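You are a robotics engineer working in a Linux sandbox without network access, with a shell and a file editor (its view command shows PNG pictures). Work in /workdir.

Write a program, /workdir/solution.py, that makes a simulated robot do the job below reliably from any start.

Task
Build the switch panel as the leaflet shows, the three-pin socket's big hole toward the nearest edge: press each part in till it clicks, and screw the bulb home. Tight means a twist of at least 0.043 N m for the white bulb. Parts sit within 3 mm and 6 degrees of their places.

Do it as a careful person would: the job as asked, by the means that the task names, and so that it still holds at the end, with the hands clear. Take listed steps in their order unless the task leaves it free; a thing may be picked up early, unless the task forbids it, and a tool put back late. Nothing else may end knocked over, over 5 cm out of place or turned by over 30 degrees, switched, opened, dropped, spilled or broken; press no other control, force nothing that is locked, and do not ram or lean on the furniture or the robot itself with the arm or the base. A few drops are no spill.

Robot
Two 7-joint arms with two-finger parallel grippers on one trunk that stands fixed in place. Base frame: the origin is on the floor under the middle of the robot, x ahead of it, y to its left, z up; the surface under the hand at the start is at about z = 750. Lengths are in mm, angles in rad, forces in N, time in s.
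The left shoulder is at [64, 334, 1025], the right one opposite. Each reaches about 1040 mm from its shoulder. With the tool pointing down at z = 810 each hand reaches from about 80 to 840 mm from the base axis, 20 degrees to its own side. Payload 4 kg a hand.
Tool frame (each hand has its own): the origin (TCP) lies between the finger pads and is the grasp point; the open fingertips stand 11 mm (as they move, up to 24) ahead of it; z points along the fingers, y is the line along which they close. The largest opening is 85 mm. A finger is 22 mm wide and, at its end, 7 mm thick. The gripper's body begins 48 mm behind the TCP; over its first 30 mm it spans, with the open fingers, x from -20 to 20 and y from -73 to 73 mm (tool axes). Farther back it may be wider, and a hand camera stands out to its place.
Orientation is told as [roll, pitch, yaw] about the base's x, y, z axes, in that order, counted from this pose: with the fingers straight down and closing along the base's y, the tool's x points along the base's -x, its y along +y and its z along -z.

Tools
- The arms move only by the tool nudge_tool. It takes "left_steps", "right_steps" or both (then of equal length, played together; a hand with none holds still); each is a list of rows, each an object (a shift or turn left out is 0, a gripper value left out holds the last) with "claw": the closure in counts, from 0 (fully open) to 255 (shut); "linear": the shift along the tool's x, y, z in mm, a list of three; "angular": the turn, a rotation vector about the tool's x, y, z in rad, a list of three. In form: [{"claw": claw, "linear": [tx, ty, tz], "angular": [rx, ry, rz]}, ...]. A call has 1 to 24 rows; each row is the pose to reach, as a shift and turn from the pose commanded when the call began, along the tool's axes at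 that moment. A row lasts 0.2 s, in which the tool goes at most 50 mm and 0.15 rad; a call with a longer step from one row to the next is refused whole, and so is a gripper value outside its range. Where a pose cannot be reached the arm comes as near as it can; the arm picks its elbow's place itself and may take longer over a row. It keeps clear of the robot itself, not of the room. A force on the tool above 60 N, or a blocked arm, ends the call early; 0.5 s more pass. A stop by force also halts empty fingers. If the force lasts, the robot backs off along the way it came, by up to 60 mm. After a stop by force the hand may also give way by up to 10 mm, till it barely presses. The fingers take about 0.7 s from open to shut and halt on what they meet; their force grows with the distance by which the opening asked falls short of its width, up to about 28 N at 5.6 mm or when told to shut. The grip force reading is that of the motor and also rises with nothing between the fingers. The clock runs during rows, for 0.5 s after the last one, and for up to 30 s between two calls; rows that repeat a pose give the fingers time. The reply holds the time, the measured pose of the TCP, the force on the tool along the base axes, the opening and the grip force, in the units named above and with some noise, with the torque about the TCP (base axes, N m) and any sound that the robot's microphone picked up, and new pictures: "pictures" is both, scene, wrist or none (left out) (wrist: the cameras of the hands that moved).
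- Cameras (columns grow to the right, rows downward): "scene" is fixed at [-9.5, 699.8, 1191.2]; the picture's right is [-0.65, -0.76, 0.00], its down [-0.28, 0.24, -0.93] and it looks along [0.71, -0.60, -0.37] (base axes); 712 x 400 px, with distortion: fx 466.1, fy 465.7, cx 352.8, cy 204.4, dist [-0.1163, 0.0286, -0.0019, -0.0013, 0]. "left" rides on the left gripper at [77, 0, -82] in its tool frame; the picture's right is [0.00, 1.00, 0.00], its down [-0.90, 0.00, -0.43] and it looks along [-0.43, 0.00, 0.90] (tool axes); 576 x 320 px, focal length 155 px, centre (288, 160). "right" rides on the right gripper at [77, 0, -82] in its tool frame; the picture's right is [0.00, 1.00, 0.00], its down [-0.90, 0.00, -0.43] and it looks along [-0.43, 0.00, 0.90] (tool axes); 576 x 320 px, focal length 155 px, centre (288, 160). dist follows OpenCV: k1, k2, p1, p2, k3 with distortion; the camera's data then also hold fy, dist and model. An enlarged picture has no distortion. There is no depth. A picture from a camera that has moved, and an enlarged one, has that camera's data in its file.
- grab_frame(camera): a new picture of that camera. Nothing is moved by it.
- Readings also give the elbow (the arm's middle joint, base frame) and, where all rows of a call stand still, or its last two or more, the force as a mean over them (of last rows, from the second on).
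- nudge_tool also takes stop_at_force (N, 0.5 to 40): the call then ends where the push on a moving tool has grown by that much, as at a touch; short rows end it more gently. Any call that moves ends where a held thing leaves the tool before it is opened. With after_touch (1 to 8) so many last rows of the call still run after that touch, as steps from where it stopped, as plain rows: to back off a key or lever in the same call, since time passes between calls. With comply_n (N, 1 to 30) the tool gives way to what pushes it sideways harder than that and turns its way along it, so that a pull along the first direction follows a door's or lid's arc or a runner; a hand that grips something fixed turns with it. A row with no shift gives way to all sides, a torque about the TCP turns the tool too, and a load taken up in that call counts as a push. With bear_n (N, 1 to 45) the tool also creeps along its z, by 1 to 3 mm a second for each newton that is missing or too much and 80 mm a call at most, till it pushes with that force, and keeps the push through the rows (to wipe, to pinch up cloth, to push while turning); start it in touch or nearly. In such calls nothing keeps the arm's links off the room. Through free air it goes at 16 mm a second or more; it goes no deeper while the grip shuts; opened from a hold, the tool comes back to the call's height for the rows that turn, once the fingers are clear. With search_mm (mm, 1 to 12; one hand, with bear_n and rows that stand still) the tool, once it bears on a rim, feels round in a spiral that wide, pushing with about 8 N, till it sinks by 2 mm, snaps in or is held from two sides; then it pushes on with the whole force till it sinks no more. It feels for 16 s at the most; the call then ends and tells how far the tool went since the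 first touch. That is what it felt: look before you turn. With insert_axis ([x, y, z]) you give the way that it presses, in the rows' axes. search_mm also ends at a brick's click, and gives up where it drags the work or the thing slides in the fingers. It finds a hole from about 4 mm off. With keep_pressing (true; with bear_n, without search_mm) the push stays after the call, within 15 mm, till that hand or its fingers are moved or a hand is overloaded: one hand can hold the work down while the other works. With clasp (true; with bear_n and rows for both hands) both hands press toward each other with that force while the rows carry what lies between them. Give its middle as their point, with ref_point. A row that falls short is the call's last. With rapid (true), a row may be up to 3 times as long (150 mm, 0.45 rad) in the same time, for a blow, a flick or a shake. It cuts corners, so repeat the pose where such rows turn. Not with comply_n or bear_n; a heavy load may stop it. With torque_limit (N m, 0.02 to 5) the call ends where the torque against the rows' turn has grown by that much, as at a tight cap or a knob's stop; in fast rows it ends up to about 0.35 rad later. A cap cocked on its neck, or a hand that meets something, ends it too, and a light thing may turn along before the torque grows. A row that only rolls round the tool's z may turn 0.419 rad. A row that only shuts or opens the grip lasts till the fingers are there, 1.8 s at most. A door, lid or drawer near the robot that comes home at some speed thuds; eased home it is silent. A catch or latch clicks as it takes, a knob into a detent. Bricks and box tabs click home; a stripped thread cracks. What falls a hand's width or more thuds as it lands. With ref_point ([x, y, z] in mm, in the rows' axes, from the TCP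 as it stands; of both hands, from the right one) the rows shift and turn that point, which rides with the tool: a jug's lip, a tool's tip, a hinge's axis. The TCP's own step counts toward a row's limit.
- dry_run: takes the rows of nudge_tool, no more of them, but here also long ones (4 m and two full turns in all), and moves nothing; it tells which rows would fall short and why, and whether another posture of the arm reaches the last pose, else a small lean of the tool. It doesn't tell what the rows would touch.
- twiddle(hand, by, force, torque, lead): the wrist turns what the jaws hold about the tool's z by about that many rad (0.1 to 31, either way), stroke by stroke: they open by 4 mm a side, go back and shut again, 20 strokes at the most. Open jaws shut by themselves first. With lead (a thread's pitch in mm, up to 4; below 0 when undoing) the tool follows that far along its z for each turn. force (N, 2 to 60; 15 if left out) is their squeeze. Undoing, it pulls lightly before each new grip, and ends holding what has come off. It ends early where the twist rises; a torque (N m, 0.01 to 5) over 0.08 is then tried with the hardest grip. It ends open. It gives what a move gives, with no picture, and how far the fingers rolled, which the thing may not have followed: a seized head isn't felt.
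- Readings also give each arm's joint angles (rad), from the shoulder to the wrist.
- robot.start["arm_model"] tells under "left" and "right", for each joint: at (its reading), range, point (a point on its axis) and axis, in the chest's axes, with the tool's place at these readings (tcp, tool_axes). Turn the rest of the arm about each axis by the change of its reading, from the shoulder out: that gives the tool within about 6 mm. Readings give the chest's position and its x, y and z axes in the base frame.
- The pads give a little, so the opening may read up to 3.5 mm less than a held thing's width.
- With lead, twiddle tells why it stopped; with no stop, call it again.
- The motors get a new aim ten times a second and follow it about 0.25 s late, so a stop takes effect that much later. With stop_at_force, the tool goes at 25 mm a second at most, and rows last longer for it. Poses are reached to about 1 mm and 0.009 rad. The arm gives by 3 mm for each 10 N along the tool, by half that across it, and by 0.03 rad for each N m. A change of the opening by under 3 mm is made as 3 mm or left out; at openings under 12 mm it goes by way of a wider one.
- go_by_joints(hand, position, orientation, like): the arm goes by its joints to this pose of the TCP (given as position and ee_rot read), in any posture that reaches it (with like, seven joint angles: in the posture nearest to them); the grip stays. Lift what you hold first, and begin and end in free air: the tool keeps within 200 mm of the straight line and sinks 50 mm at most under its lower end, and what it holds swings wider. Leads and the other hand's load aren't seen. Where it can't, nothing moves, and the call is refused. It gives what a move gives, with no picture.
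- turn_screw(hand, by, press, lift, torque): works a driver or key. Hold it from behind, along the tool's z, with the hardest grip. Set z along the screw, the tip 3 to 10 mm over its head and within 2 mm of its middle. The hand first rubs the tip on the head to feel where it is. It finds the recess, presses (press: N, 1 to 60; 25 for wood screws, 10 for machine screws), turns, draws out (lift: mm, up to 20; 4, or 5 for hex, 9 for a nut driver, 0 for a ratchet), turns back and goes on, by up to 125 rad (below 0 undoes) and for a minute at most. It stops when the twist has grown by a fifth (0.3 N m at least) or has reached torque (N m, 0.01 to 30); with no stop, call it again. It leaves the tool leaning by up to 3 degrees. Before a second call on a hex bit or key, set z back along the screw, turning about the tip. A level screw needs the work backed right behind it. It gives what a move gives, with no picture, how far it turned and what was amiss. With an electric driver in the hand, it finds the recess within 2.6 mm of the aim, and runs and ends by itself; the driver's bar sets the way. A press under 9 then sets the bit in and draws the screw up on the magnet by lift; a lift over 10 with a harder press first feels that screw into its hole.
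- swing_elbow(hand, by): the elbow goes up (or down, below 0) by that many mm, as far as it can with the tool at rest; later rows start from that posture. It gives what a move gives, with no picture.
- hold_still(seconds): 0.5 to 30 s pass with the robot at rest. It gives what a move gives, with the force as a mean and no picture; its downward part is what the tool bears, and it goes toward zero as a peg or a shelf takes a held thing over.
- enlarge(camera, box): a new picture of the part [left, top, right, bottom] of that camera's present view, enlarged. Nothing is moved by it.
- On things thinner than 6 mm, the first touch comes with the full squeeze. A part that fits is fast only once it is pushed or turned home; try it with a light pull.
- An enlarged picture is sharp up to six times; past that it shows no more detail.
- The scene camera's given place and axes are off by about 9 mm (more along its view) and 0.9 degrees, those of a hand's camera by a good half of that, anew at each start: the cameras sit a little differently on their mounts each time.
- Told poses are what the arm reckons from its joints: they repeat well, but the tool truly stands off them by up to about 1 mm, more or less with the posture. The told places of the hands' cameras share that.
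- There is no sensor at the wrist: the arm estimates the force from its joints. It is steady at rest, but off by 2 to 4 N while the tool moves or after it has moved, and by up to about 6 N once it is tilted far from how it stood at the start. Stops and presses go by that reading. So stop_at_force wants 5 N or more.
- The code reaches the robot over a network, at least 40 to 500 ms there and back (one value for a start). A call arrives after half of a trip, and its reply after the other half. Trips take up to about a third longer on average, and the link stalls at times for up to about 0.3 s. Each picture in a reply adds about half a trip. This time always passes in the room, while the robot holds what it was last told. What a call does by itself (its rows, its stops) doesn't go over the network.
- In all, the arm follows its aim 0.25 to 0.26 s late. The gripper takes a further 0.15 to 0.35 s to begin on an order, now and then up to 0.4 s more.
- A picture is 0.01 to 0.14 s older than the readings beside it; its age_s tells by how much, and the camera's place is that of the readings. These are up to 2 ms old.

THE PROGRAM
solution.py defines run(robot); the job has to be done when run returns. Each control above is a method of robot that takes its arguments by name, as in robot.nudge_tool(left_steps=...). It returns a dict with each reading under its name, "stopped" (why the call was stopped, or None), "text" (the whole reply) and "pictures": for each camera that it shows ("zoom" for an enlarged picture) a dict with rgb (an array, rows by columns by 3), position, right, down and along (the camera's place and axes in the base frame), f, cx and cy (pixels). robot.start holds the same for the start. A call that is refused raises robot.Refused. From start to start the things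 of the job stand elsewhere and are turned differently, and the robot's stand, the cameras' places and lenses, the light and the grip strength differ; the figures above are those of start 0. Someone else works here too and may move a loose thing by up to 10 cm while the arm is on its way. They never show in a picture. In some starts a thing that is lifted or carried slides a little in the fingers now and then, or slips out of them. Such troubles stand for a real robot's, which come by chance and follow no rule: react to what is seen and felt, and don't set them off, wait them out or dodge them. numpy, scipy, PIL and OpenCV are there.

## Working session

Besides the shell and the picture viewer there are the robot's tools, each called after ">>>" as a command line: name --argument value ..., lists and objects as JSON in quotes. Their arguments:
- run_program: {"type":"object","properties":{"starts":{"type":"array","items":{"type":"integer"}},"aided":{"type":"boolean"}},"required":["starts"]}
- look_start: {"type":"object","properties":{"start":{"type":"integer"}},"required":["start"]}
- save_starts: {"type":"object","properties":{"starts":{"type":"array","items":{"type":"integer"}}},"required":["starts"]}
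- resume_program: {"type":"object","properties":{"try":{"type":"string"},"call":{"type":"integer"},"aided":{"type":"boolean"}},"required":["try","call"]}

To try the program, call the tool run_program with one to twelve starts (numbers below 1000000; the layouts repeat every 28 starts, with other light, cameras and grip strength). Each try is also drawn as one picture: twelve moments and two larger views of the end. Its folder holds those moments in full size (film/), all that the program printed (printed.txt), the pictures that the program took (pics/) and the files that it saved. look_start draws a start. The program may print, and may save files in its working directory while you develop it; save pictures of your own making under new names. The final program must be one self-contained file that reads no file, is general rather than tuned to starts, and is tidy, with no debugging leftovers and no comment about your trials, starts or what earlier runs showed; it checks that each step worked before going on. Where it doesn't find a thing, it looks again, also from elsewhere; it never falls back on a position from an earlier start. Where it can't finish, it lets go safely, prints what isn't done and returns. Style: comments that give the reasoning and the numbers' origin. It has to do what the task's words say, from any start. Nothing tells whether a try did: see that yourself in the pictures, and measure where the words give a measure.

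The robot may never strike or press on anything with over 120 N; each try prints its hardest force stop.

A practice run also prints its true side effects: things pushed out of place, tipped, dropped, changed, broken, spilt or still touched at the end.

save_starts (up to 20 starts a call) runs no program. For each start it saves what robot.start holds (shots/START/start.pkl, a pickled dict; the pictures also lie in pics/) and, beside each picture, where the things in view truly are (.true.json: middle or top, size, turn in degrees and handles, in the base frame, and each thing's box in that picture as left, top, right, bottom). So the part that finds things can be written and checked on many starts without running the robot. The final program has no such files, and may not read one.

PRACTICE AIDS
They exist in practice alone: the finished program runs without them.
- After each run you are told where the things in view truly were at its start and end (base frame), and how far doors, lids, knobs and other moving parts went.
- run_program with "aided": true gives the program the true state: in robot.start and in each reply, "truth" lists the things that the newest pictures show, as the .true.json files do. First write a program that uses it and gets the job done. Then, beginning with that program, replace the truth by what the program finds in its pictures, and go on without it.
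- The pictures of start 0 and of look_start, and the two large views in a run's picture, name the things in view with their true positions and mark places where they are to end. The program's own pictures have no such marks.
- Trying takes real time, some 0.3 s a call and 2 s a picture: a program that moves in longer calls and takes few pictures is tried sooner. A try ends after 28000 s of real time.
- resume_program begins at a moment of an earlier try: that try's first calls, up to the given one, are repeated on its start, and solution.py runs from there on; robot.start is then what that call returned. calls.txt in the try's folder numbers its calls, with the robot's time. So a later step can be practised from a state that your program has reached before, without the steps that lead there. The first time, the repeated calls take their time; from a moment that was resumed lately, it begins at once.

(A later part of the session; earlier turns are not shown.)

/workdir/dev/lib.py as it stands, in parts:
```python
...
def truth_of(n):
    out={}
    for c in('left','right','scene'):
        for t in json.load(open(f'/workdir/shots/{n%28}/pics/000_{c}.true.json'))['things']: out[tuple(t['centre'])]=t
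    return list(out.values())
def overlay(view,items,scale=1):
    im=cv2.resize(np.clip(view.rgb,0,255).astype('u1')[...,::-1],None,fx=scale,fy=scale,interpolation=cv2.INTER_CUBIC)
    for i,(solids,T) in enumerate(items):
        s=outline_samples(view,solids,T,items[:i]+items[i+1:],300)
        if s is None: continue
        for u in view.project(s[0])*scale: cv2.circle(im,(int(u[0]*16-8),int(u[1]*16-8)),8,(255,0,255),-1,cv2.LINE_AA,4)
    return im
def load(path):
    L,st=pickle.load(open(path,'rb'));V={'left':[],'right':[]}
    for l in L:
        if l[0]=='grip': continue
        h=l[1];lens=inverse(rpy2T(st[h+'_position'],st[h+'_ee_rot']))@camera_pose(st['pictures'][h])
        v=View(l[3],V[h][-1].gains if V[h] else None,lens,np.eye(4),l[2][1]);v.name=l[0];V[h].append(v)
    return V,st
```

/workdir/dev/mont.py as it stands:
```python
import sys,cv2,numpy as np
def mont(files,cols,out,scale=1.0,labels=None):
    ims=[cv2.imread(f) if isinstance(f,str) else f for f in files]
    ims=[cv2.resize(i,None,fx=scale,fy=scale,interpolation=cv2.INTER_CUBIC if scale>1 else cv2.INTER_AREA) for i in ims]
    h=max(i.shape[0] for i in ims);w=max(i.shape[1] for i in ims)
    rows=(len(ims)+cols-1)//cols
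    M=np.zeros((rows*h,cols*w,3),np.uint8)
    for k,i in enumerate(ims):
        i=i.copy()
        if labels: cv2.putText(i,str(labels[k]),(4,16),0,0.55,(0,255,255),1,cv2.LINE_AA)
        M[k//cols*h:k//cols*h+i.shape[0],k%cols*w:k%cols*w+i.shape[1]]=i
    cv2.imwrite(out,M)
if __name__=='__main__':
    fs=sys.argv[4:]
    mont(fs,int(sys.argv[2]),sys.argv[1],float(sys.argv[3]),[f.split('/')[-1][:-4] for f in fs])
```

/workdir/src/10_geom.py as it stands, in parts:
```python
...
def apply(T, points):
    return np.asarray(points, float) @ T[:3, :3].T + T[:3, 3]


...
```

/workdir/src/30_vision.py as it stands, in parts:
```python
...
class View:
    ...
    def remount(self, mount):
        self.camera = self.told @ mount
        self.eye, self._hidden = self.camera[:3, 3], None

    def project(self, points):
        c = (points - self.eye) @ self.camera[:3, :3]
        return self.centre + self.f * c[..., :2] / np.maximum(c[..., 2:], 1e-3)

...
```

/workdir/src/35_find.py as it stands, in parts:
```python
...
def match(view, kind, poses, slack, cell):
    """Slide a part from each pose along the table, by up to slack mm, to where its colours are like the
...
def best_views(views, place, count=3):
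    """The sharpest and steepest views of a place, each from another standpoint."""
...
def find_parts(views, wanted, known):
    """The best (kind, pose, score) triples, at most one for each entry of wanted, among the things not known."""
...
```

```bash
cd /workdir && cat > src/25_colours.py <<'EOF'

# ----------------------------------------------------------------------------------------------
# Colours
# ----------------------------------------------------------------------------------------------

COLOURS = ["wood", "olive", "white", "beige", "grey", "steel", "dark", "brown", "red", "green", "blue", "brass"]
WOOD, OLIVE = (136, 106, 72), (148, 135, 81)
# The mean and the spread of each colour's tones, lit and in shade, measured in pictures that were
# balanced to give the table the colour WOOD. The spreads are widened for other cameras and light.
PALETTE = [("wood", (0.245, -0.345, 4.68), (0.025, 0.04, 0.2)), ("wood", (0.23, -0.31, 4.25), (0.03, 0.05, 0.3)),
           ("olive", (0.09, -0.46, 4.9), (0.025, 0.055, 0.2)),
           ("white", (0.07, -0.115, 5.32), (0.025, 0.035, 0.16)), ("white", (0.105, -0.155, 4.9), (0.03, 0.045, 0.22)),
           ("beige", (0.105, -0.24, 5.33), (0.02, 0.035, 0.14)), ("beige", (0.14, -0.28, 4.95), (0.025, 0.04, 0.2)),
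           ("grey", (0.06, -0.065, 4.88), (0.025, 0.03, 0.18)), ("steel", (0.11, -0.17, 4.7), (0.05, 0.07, 0.35)),
           ("dark", (0.1, -0.11, 4.0), (0.035, 0.04, 0.2)), ("dark", (0.16, -0.17, 3.4), (0.08, 0.08, 0.35)),
           ("brown", (0.45, -0.42, 3.8), (0.07, 0.08, 0.3)), ("brown", (0.38, -0.27, 4.1), (0.06, 0.06, 0.25)),
           ("red", (1.1, -0.12, 3.95), (0.2, 0.12, 0.3)), ("green", (-0.6, -0.57, 4.7), (0.16, 0.1, 0.3)),
           ("blue", (-0.3, 0.46, 4.45), (0.12, 0.12, 0.3)), ("brass", (0.32, -0.85, 4.6), (0.08, 0.2, 0.35))]


def likenesses():
    """How far a pixel taken for one colour (columns) counts as another (rows): shade and the light that
    the table throws back make the pale ones alike, and the dark ones."""
    table = np.eye(len(COLOURS), dtype=np.float32)
    for names, share in ((("white", "beige", "grey", "steel"), 0.7), (("dark", "brown"), 0.7)):
        for a, b in product(names, repeat=2):
            table[COLOURS.index(a), COLOURS.index(b)] = 1 if a == b else share
    return table


ALIKE = likenesses()
EOF
export OMP_NUM_THREADS=1 OPENBLAS_NUM_THREADS=1; python3 dev/d1.py runs/011_start7 & python3 -m cProfile -s tottime dev/d1.py runs/011_start19 | head -24 | cut -c1-350; wait
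```

```text
7 [-0.35  0.21 15.  ] [1.01 1.   0.98] [1.02 1.   0.96] time 5.9 0.6 28.7 18
     blu 0.82 | bul 0.75 | fus 0.75 | swi 0.73 | fus 0.71 | swi 0.68 | fus 0.67 | thr 0.62 | fan 0.60 | swi 0.59 | gre 0.57 | swi 0.53 | swi 0.53 | blk 0.53 | two 0.51 | bat 0.46 | red 0.44 | swi 0.35 OFF 393
19 [-0.48  0.22 15.  ] [1.03 1.   1.01] [1.07 1.   0.95] time 5.5 0.7 44.8 18
     gre 0.86 | fus 0.82 | blu 0.80 | fus 0.79 | fus 0.77 | two 0.75 | swi 0.73 | swi 0.73 | swi 0.72 | bul 0.72 | fan 0.70 | thr 0.56 | red 0.55 | swi 0.55 | blk 0.50 | swi 0.43 | swi 0.42 | bat 0.42
         20714920 function calls (20698805 primitive calls) in 52.375 seconds

   Ordered by: internal time

   ncalls  tottime  percall  cumtime  percall filename:lineno(function)
     8532    4.533    0.001   25.054    0.003 35_find.py:86(match)
   377881    4.112    0.000    4.112    0.000 {method 'astype' of 'numpy.ndarray' objects}
     3678    3.770    0.001    5.566    0.002 30_vision.py:12(colour_odds)
   245665    2.568    0.000    2.568    0.000 35_find.py:97(to_pixels)
   139110    2.488    0.000    3.859    0.000 10_geom.py:94(depth)
   546879    2.448    0.000    2.448    0.000 {method 'reduce' of 'numpy.ufunc' objects}
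    38866    2.246    0.000    2.246    0.000 30_vision.py:67(project)
    56112    2.182    0.000    2.182    0.000 {method 'reshape' of 'numpy.ndarray' objects}
    22650    1.859    0.000    2.580    0.000 30_vision.py:38(at_pixels)
   332550    1.253    0.000    1.329    0.000 10_geom.py:48(apply)
   170662    1.199    0.000    1.199    0.000 {built-in method numpy._core._multiarray_umath.c_einsum}
   272897    1.024    0.000    1.024    0.000 _methods.py:98(_clip)
    47174    1.016    0.000    8.438    0.000 35_find.py:14(paint)
     4039    0.878    0.000    7.406    0.002 30_vision.py:118(outline_samples)
    40624    0.857    0.000    3.524    0.000 10_geom.py:36(untwist)
   246537    0.842    0.000    0.842    0.000 {convexHull}
   104486    0.809    0.000    1.717    0.000 10_geom.py:40(inverse)
```

View /workdir/view/a19.png

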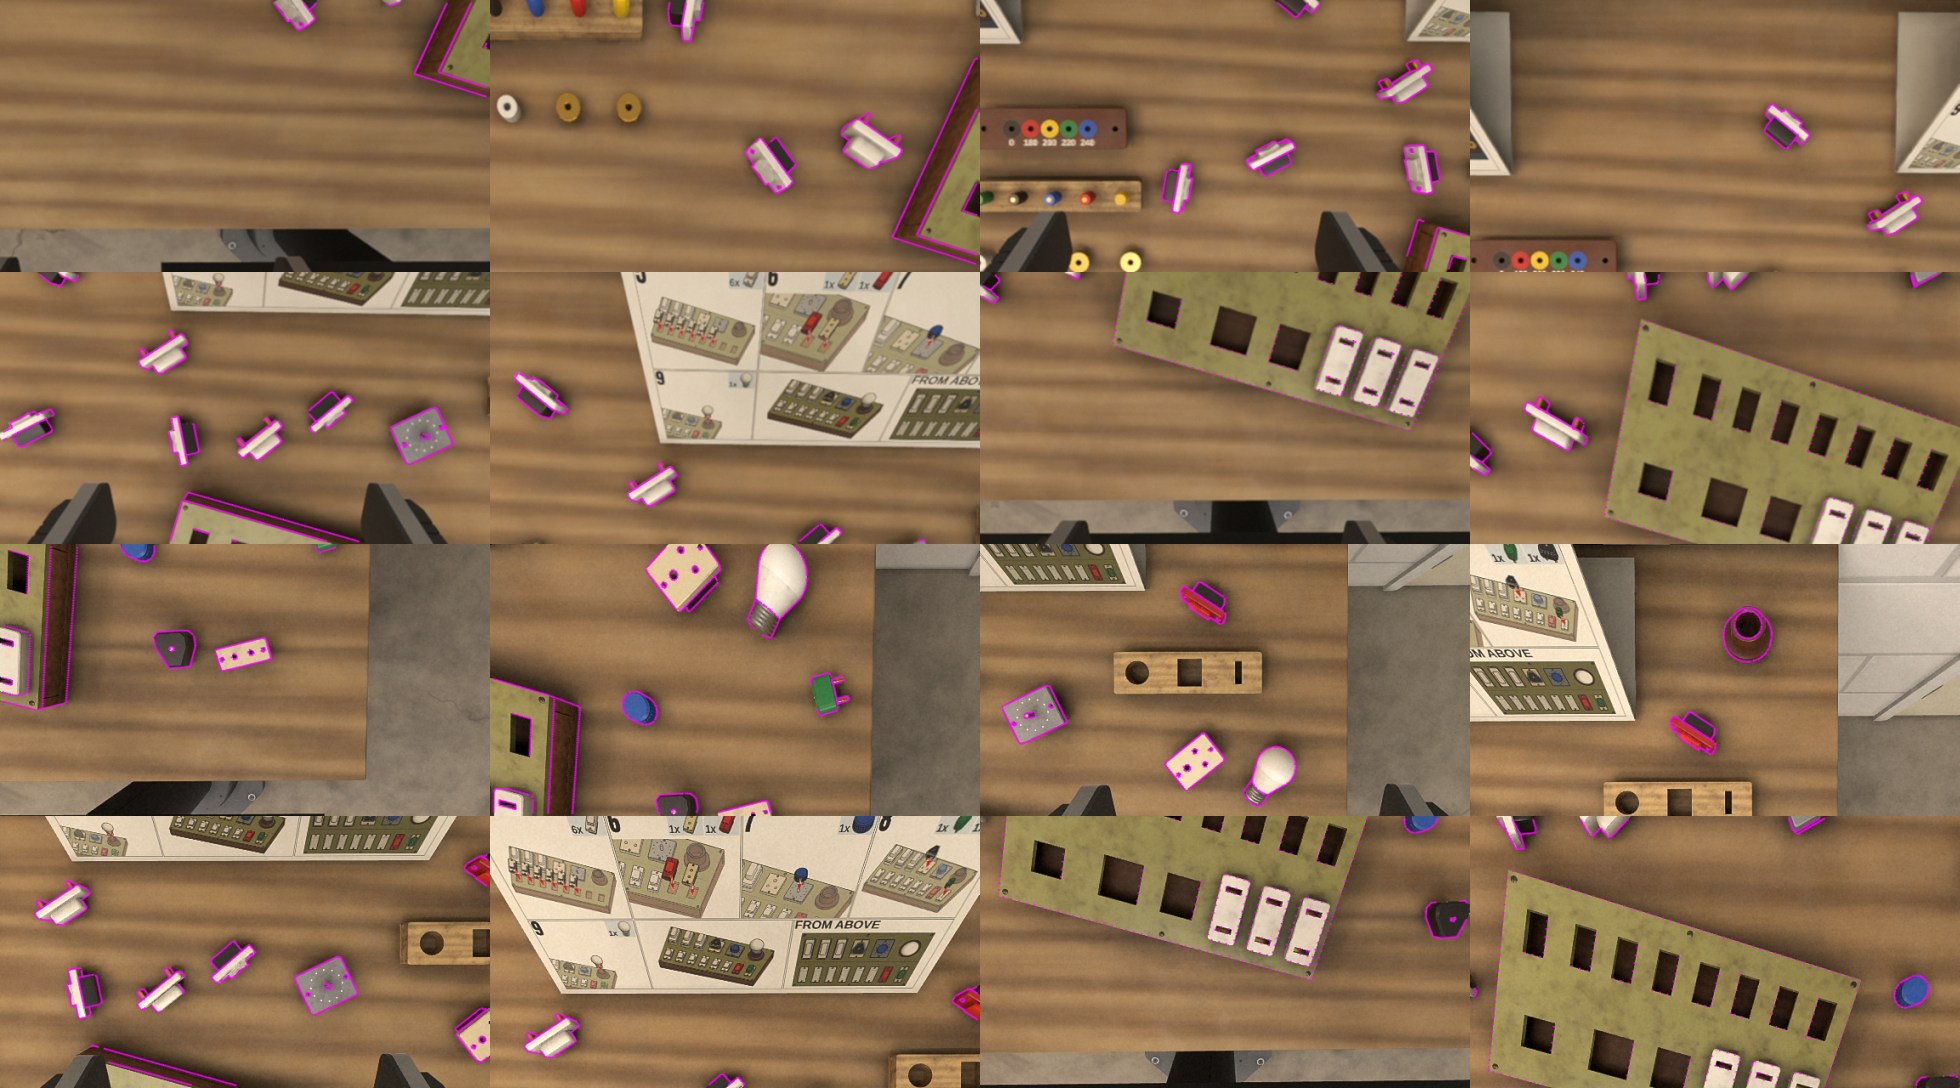

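```bash
cd /workdir && cat > dev/d2.py <<'EOF'
exec(open('/workdir/dev/lib.py').read())
path=sys.argv[1];n=int(path.split('start')[1].split('/')[0]);V,st=load(path+'/log.pkl');P,M,F=pickle.load(open(f'dev/found{n}.pkl','rb'));tr=truth_of(n)
for h,m in zip(('left','right'),M):
    for v in V[h]: v.remount(m)
views=[v for v in V['left']+V['right'] if v.name!='wide']
ex=explain;ims=[];lab=[]
def explain(views,kinds,place,known):
    t=time.time();o=ex(views,kinds,place,known);bv=best_views(views,place)
    near=min(tr,key=lambda x:np.linalg.norm(place-x['centre']));d=np.linalg.norm(place-near['centre'])
    o2=sorted(o,key=lambda g:-g[0])
    print(kinds[0].colour,place[:2].round(),near['name'][-6:] if d<25 else '-','%.1f'%(time.time()-t),len(bv),[(k.name[-6:],round(float(s),2),[round(float(match(v,k,[T],2,1.4)[0][0]),2) for v in bv],round(apply(T,k.points)[:,2].min()-750)) for s,k,T in o2[:2]])
    if o2 and (d<25 and o2[0][0]<.6 or d>25 and o2[0][0]>.25):
        for v in bv:
            im=overlay(v,[(o2[0][1].solids,o2[0][2])],2);c=(v.project(place)*2).astype(int);im=np.pad(im,((100,100),(100,100),(0,0)));ims.append(im[c[1]:c[1]+200,c[0]:c[0]+200]);lab.append('%d %d %.2f'%(*place[:2],o2[0][0]))
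    return o
find_parts(views,KIT,[(PANEL,P)]);mont(ims,9,'view/b.png',1,lab)
EOF
export OMP_NUM_THREADS=1; python3 dev/d2.py runs/011_start7
```

```text
white [513. 600.] - 0.1 1 []
white [518. 280.] switch 0.5 3 [('switch', 0.54, [0.86, 0.72, 0.23], 0), ('fuse', 0.17, [0.67, 0.38, 0.18], 0)]
white [478. 282.] switch 0.2 3 [('switch', 0.53, [0.76, 0.63, 0.5], 0)]
white [206. 570.] - 0.1 1 []
white [629. 267.] switch 0.4 3 [('fuse', 0.12, [0.51, 0.44, 0.39], 0), ('fuse', 0.12, [0.49, 0.47, 0.39], 0)]
white [653. 162.] - 0.2 3 [('switch', 0.68, [0.83, 0.8, 0.59], 0)]
white [600. 213.] switch 0.4 3 [('switch', 0.46, [0.81, 0.85, 0.47], 0), ('socket', 0.32, [0.65, 0.66, 0.32], 0)]
white [535. 294.] switch 0.3 2 [('switch', 0.73, [0.86, 0.72], 0), ('fuse', 0.25, [0.67, 0.39], 0)]
white [457. 282.] switch 0.2 3 [('switch', 0.53, [0.76, 0.63, 0.5], 0), ('socket', 0.36, [0.57, 0.43, 0.33], 0)]
white [833. 627.] - 0.2 1 [('bulb', 0.25, [0.56], 0), ('fuse', 0.19, [0.57], 0)]
white [805. 628.] - 0.2 1 [('switch', 0.35, [0.53], 0), ('fuse', 0.32, [0.51], 0)]
white [858. 627.] - 0.2 1 [('fuse', 0.18, [0.58], 0), ('ulator', 0.14, [0.53], 0)]
white [735. 251.] n fuse 0.3 3 [('fuse', 0.75, [0.86, 0.86, 0.81], 0), ('fuse', 0.47, [0.77, 0.8, 0.71], 0)]
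white [705. 361.] n fuse 0.3 2 [('fuse', 0.67, [0.89, 0.72], 0), ('fuse', 0.48, [0.78, 0.68], 0)]
white [677. 618.] - 0.2 1 []
white [661. 551.] - 0.1 1 []
white [661. 529.] - 0.2 1 []
white [661. 573.] - 0.2 1 []
white [ 834. -148.] - 0.4 3 [('ulator', 0.16, [0.44, 0.44, 0.39], 0), ('bulb', 0.15, [0.53, 0.46, 0.49], 0)]
white [ 834. -167.] - 0.3 3 [('bulb', 0.14, [0.54, 0.46, 0.51], 0), ('fuse', 0.13, [0.45, 0.48, 0.48], 0)]
white [ 833. -214.] - 0.4 3 [('ulator', 0.13, [0.43, 0.44, 0.35], 0), ('bulb', 0.12, [0.53, 0.53, 0.49], 0)]
white [ 807. -116.] - 0.4 3 [('fuse', 0.35, [0.62, 0.65, 0.58], 0), ('fuse', 0.32, [0.62, 0.65, 0.54], 0)]
white [ 808. -148.] - 0.3 3 [('fuse', 0.39, [0.58, 0.56, 0.61], 0), ('switch', 0.3, [0.6, 0.57, 0.56], 0)]
white [ 808. -180.] - 0.3 3 [('fuse', 0.35, [0.61, 0.55, 0.57], 0), ('switch', 0.32, [0.59, 0.55, 0.58], 0)]
white [732.  30.] n fuse 0.3 3 [('fuse', 0.71, [0.9, 0.83, 0.81], 0), ('fuse', 0.41, [0.8, 0.76, 0.72], 0)]
white [639.  45.] switch 0.2 3 [('switch', 0.59, [0.8, 0.55, 0.82], 0)]
white [ 634. -146.] socket 0.3 3 [('socket', 0.5, [0.83, 0.86, 0.83], 0), ('fuse', 0.39, [0.63, 0.65, 0.62], 0)]
white [354.  14.] - 0.1 3 []
white [786.   7.] - 0.3 3 [('fuse', 0.23, [0.69, 0.7, 0.29], 0), ('fuse', 0.19, [0.69, 0.68, 0.3], 0)]
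white [782.  61.] - 0.4 3 [('fuse', 0.18, [0.72, 0.73, 0.22], 0), ('fuse', 0.17, [0.7, 0.71, 0.22], 0)]
white [788. -34.] - 0.3 3 [('fuse', 0.15, [0.55, 0.48, 0.62], 0), ('fuse', 0.12, [0.51, 0.48, 0.39], 0)]
white [ 631. -120.] socket 0.4 3 [('socket', 0.51, [0.83, 0.86, 0.83], 0), ('socket', 0.14, [0.65, 0.44, 0.7], 0)]
white [736. -66.] - 0.3 3 [('switch', 0.1, [0.45, 0.47, 0.38], 0), ('switch', 0.09, [0.44, 0.49, 0.41], 0)]
white [355. -49.] - 0.3 3 [('socket', 0.2, [0.49, 0.29, 0.4], 0), ('bulb', 0.0, [0.54, 0.33, 0.53], 0)]
white [360. -18.] - 0.5 3 [('socket', 0.17, [0.49, 0.29, 0.22], 0), ('socket', 0.17, [0.5, 0.29, 0.23], 0)]
white [349. -92.] - 0.2 3 [('bulb', 0.0, [0.58, 0.59, 0.54], 0), ('bulb', 0.0, [0.53, 0.52, 0.49], 0)]
white [217. -70.] - 0.4 3 [('socket', 0.1, [0.53, 0.37, 0.46], 0), ('ulator', 0.1, [0.6, 0.42, 0.4], 0)]
white [219.   1.] - 0.4 3 [('ulator', 0.08, [0.63, 0.59, 0.1], 0), ('socket', 0.08, [0.58, 0.54, 0.09], 0)]
white [621. 219.] - 0.5 3 [('switch', 0.53, [0.81, 0.49, 0.84], 0), ('socket', 0.38, [0.65, 0.29, 0.66], 0)]
white [389. 135.] - 0.2 3 []
white [397. 157.] - 0.2 3 []
white [381. 115.] - 0.2 3 []
white [365. 140.] - 0.1 3 []
white [367.  96.] - 0.5 3 [('socket', 0.16, [0.37, 0.09, 0.42], 0), ('socket', 0.14, [0.37, 0.09, 0.42], 0)]
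white [ 898. -221.] - 0.0 3 []
white [ 832. -193.] - 0.4 3 [('ulator', 0.14, [0.41, 0.4, 0.4], 0), ('ulator', 0.12, [0.44, 0.44, 0.36], 0)]
white [ 903. -252.] - 0.3 2 [('fuse', 0.14, [0.59, 0.53], 42), ('bulb', 0.11, [0.58, 0.46], 0)]
white [ 921. -299.] - 0.2 3 []
white [ 392. -309.] - 0.2 3 [('bulb', 0.75, [0.83, 0.88, 0.89], 0)]
white [ 477. -514.] - 0.3 2 [('fuse', 0.13, [0.55, 0.39], 0), ('switch', 0.12, [0.51, 0.3], 0)]
white [ 455. -503.] - 0.2 1 []
white [ 495. -523.] - 0.4 2 [('fuse', 0.12, [0.52, 0.31], 0), ('switch', 0.11, [0.49, 0.26], 0)]
white [ 503. -468.] ulator 0.3 2 [('ulator', 0.6, [0.9, 0.39], 0), ('ulator', 0.22, [0.73, 0.33], 0)]
white [ 613. -349.] icator 0.2 3 []
white [ 555. -389.] socket 0.2 1 [('socket', 0.62, [0.89], 0), ('socket', 0.54, [0.87], 0)]
white [833. -94.] - 0.0 3 []
white [ 833. -112.] - 0.0 3 []
white [ 833. -232.] - 0.5 3 [('bulb', 0.15, [0.65, 0.55, 0.41], 7), ('fuse', 0.14, [0.64, 0.44, 0.46], 0)]
white [ 339. -118.] - 0.4 3 [('fuse', 0.13, [0.5, 0.4, 0.37], 60), ('fuse', 0.09, [0.52, 0.43, 0.49], 0)]
white [ 349. -142.] - 0.5 3 [('ulator', 0.11, [0.51, 0.39, 0.4], 0), ('bulb', 0.07, [0.62, 0.48, 0.48], 0)]
white [ 358. -113.] - 0.4 3 [('bulb', 0.06, [0.57, 0.41, 0.47], 0), ('bulb', 0.0, [0.61, 0.52, 0.56], 0)]
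white [ 339. -175.] - 0.4 3 [('fuse', 0.03, [0.48, 0.54, 0.46], 0), ('fuse', 0.0, [0.53, 0.44, 0.45], 0)]
white [367.  50.] - 0.2 3 []
white [372.  80.] - 0.6 3 [('socket', 0.14, [0.43, 0.11, 0.42], 0), ('socket', 0.14, [0.37, 0.09, 0.43], 0)]
brown [464. 281.] switch 0.2 3 [('k plug', 0.05, [0.36, 0.19, 0.1], 0), ('k plug', 0.02, [0.36, 0.18, 0.1], 0)]
brown [656. 545.] - 0.1 2 []
brown [625. 279.] switch 0.1 3 []
brown [600. 195.] switch 0.6 3 [('k plug', 0.03, [0.44, 0.2, 0.09], 0), ('k plug', 0.03, [0.43, 0.19, 0.09], 0)]
brown [548. 285.] switch 0.1 2 []
brown [805. 618.] - 0.1 1 []
brown [689. 557.] - 0.1 1 [('k plug', 0.14, [0.43], 0), ('k plug', 0.14, [0.41], 0)]
brown [686. 510.] - 0.2 1 [('holder', 0.15, [0.46], 0), ('holder', 0.15, [0.49], 0)]
brown [693. 607.] - 0.1 1 []
brown [675. 143.] switch 0.3 3 [('k plug', 0.1, [0.42, 0.33, 0.45], 0), ('k plug', 0.08, [0.41, 0.31, 0.35], 0)]
brown [727. -75.] - 0.3 3 [('k plug', 0.53, [0.71, 0.7, 0.56], 0), ('k plug', 0.35, [0.7, 0.7, 0.55], 0)]
brown [631.  32.] switch 0.4 3 [('k plug', 0.06, [0.46, 0.33, 0.41], 0), ('k plug', 0.06, [0.42, 0.31, 0.37], 0)]
brown [1009.  168.] - 0.0 3 []
brown [204. 329.] - 0.0 0 []
brown [205.  72.] - 0.0 0 []
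brown [ 205. -203.] - 0.0 0 []
brown [199. -59.] - 0.4 3 [('k plug', 0.07, [0.42, 0.37, 0.34], 0), ('k plug', 0.06, [0.42, 0.36, 0.32], 0)]
brown [198. -11.] - 0.3 3 [('k plug', 0.03, [0.43, 0.35, 0.38], 0), ('k plug', 0.02, [0.43, 0.33, 0.43], 0)]
brown [ 199. -103.] - 0.1 3 [('k plug', 0.07, [0.35, 0.4, 0.29], 0), ('k plug', 0.07, [0.36, 0.4, 0.28], 0)]
brown [813. -45.] - 0.1 3 []
brown [202. -37.] - 0.3 3 [('k plug', 0.07, [0.41, 0.35, 0.33], 0), ('k plug', 0.04, [0.43, 0.34, 0.36], 0)]
brown [203.  20.] - 0.3 3 [('k plug', 0.05, [0.43, 0.35, 0.4], 0), ('k plug', 0.02, [0.42, 0.35, 0.43], 0)]
brown [ 618. -340.] icator 0.1 3 []
brown [ 377. -390.] holder 0.2 2 [('holder', 0.46, [0.64, 0.68], 0), ('holder', 0.45, [0.64, 0.69], 0)]
brown [ 377. -365.] holder 0.2 2 [('holder', 0.44, [0.64, 0.69], 0), ('holder', 0.44, [0.64, 0.68], 0)]
brown [ 375. -107.] - 0.0 3 []
brown [ 198. -396.] - 0.1 1 []
brown [ 198. -133.] - 0.1 2 []
brown [ 682. -266.] - 0.1 3 []
brown [ 640. -362.] icator 0.1 3 []
brown [ 988. -188.] - 0.0 3 []
brown [ 956. -185.] - 0.0 3 []
brown [ 958. -143.] - 0.0 3 []
brown [ 679. -340.] - 0.1 3 []
brown [ 641. -335.] icator 0.1 3 []
brown [996. 199.] - 0.0 3 []
brown [ 958. -319.] - 0.1 2 []
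brown [198. 236.] - 0.0 0 []
brown [ 197. -357.] - 0.0 0 []
brown [833.   8.] - 0.1 3 []
brown [736. -58.] - 0.3 3 [('k plug', 0.51, [0.71, 0.71, 0.56], 0), ('k plug', 0.34, [0.7, 0.68, 0.58], 0)]
brown [202. -78.] - 0.5 3 [('k plug', 0.11, [0.41, 0.36, 0.31], 0), ('k plug', 0.05, [0.43, 0.35, 0.31], 0)]
brown [467. 257.] - 0.1 3 []
brown [819. -23.] - 0.1 2 []
red [603. 527.] - 0.0 2 []
red [677. 596.] - 0.1 1 [('icator', 0.13, [0.43], 0), ('icator', 0.12, [0.4], 0)]
red [960. -76.] - 0.0 2 []
red [913.   5.] - 0.0 2 []
red [ 833. -226.] - 0.0 3 []
red [ 631. -347.] icator 0.3 3 [('icator', 0.44, [0.59, 0.58, 0.5], -1), ('icator', 0.12, [0.52, 0.45, 0.38], 0)]
red [958. -14.] - 0.0 2 []
red [913.  47.] - 0.0 2 []
blue [603. 568.] - 0.0 1 [('e knob', 0.2, [0.42], 0), ('e knob', 0.11, [0.42], 0)]
blue [677. 528.] - 0.0 1 [('e knob', 0.25, [0.53], 0), ('e knob', 0.24, [0.53], 0)]
blue [ 549. -254.] e knob 0.1 2 [('e knob', 0.82, [0.87, 0.88], -1), ('e knob', 0.82, [0.89, 0.87], 0)]
blue [ 959. -166.] - 0.0 3 []
green [677. 551.] - 0.1 1 [('n plug', 0.14, [0.41], 0), ('n plug', 0.13, [0.38], 0)]
green [596. 648.] - 0.0 0 []
green [ 770. -446.] - 0.1 2 [('n plug', 0.57, [0.86, 0.75], 0), ('n plug', 0.43, [0.79, 0.77], 0)]
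green [ 960. -101.] - 0.0 3 []
green [ 959. -278.] - 0.0 2 []
```

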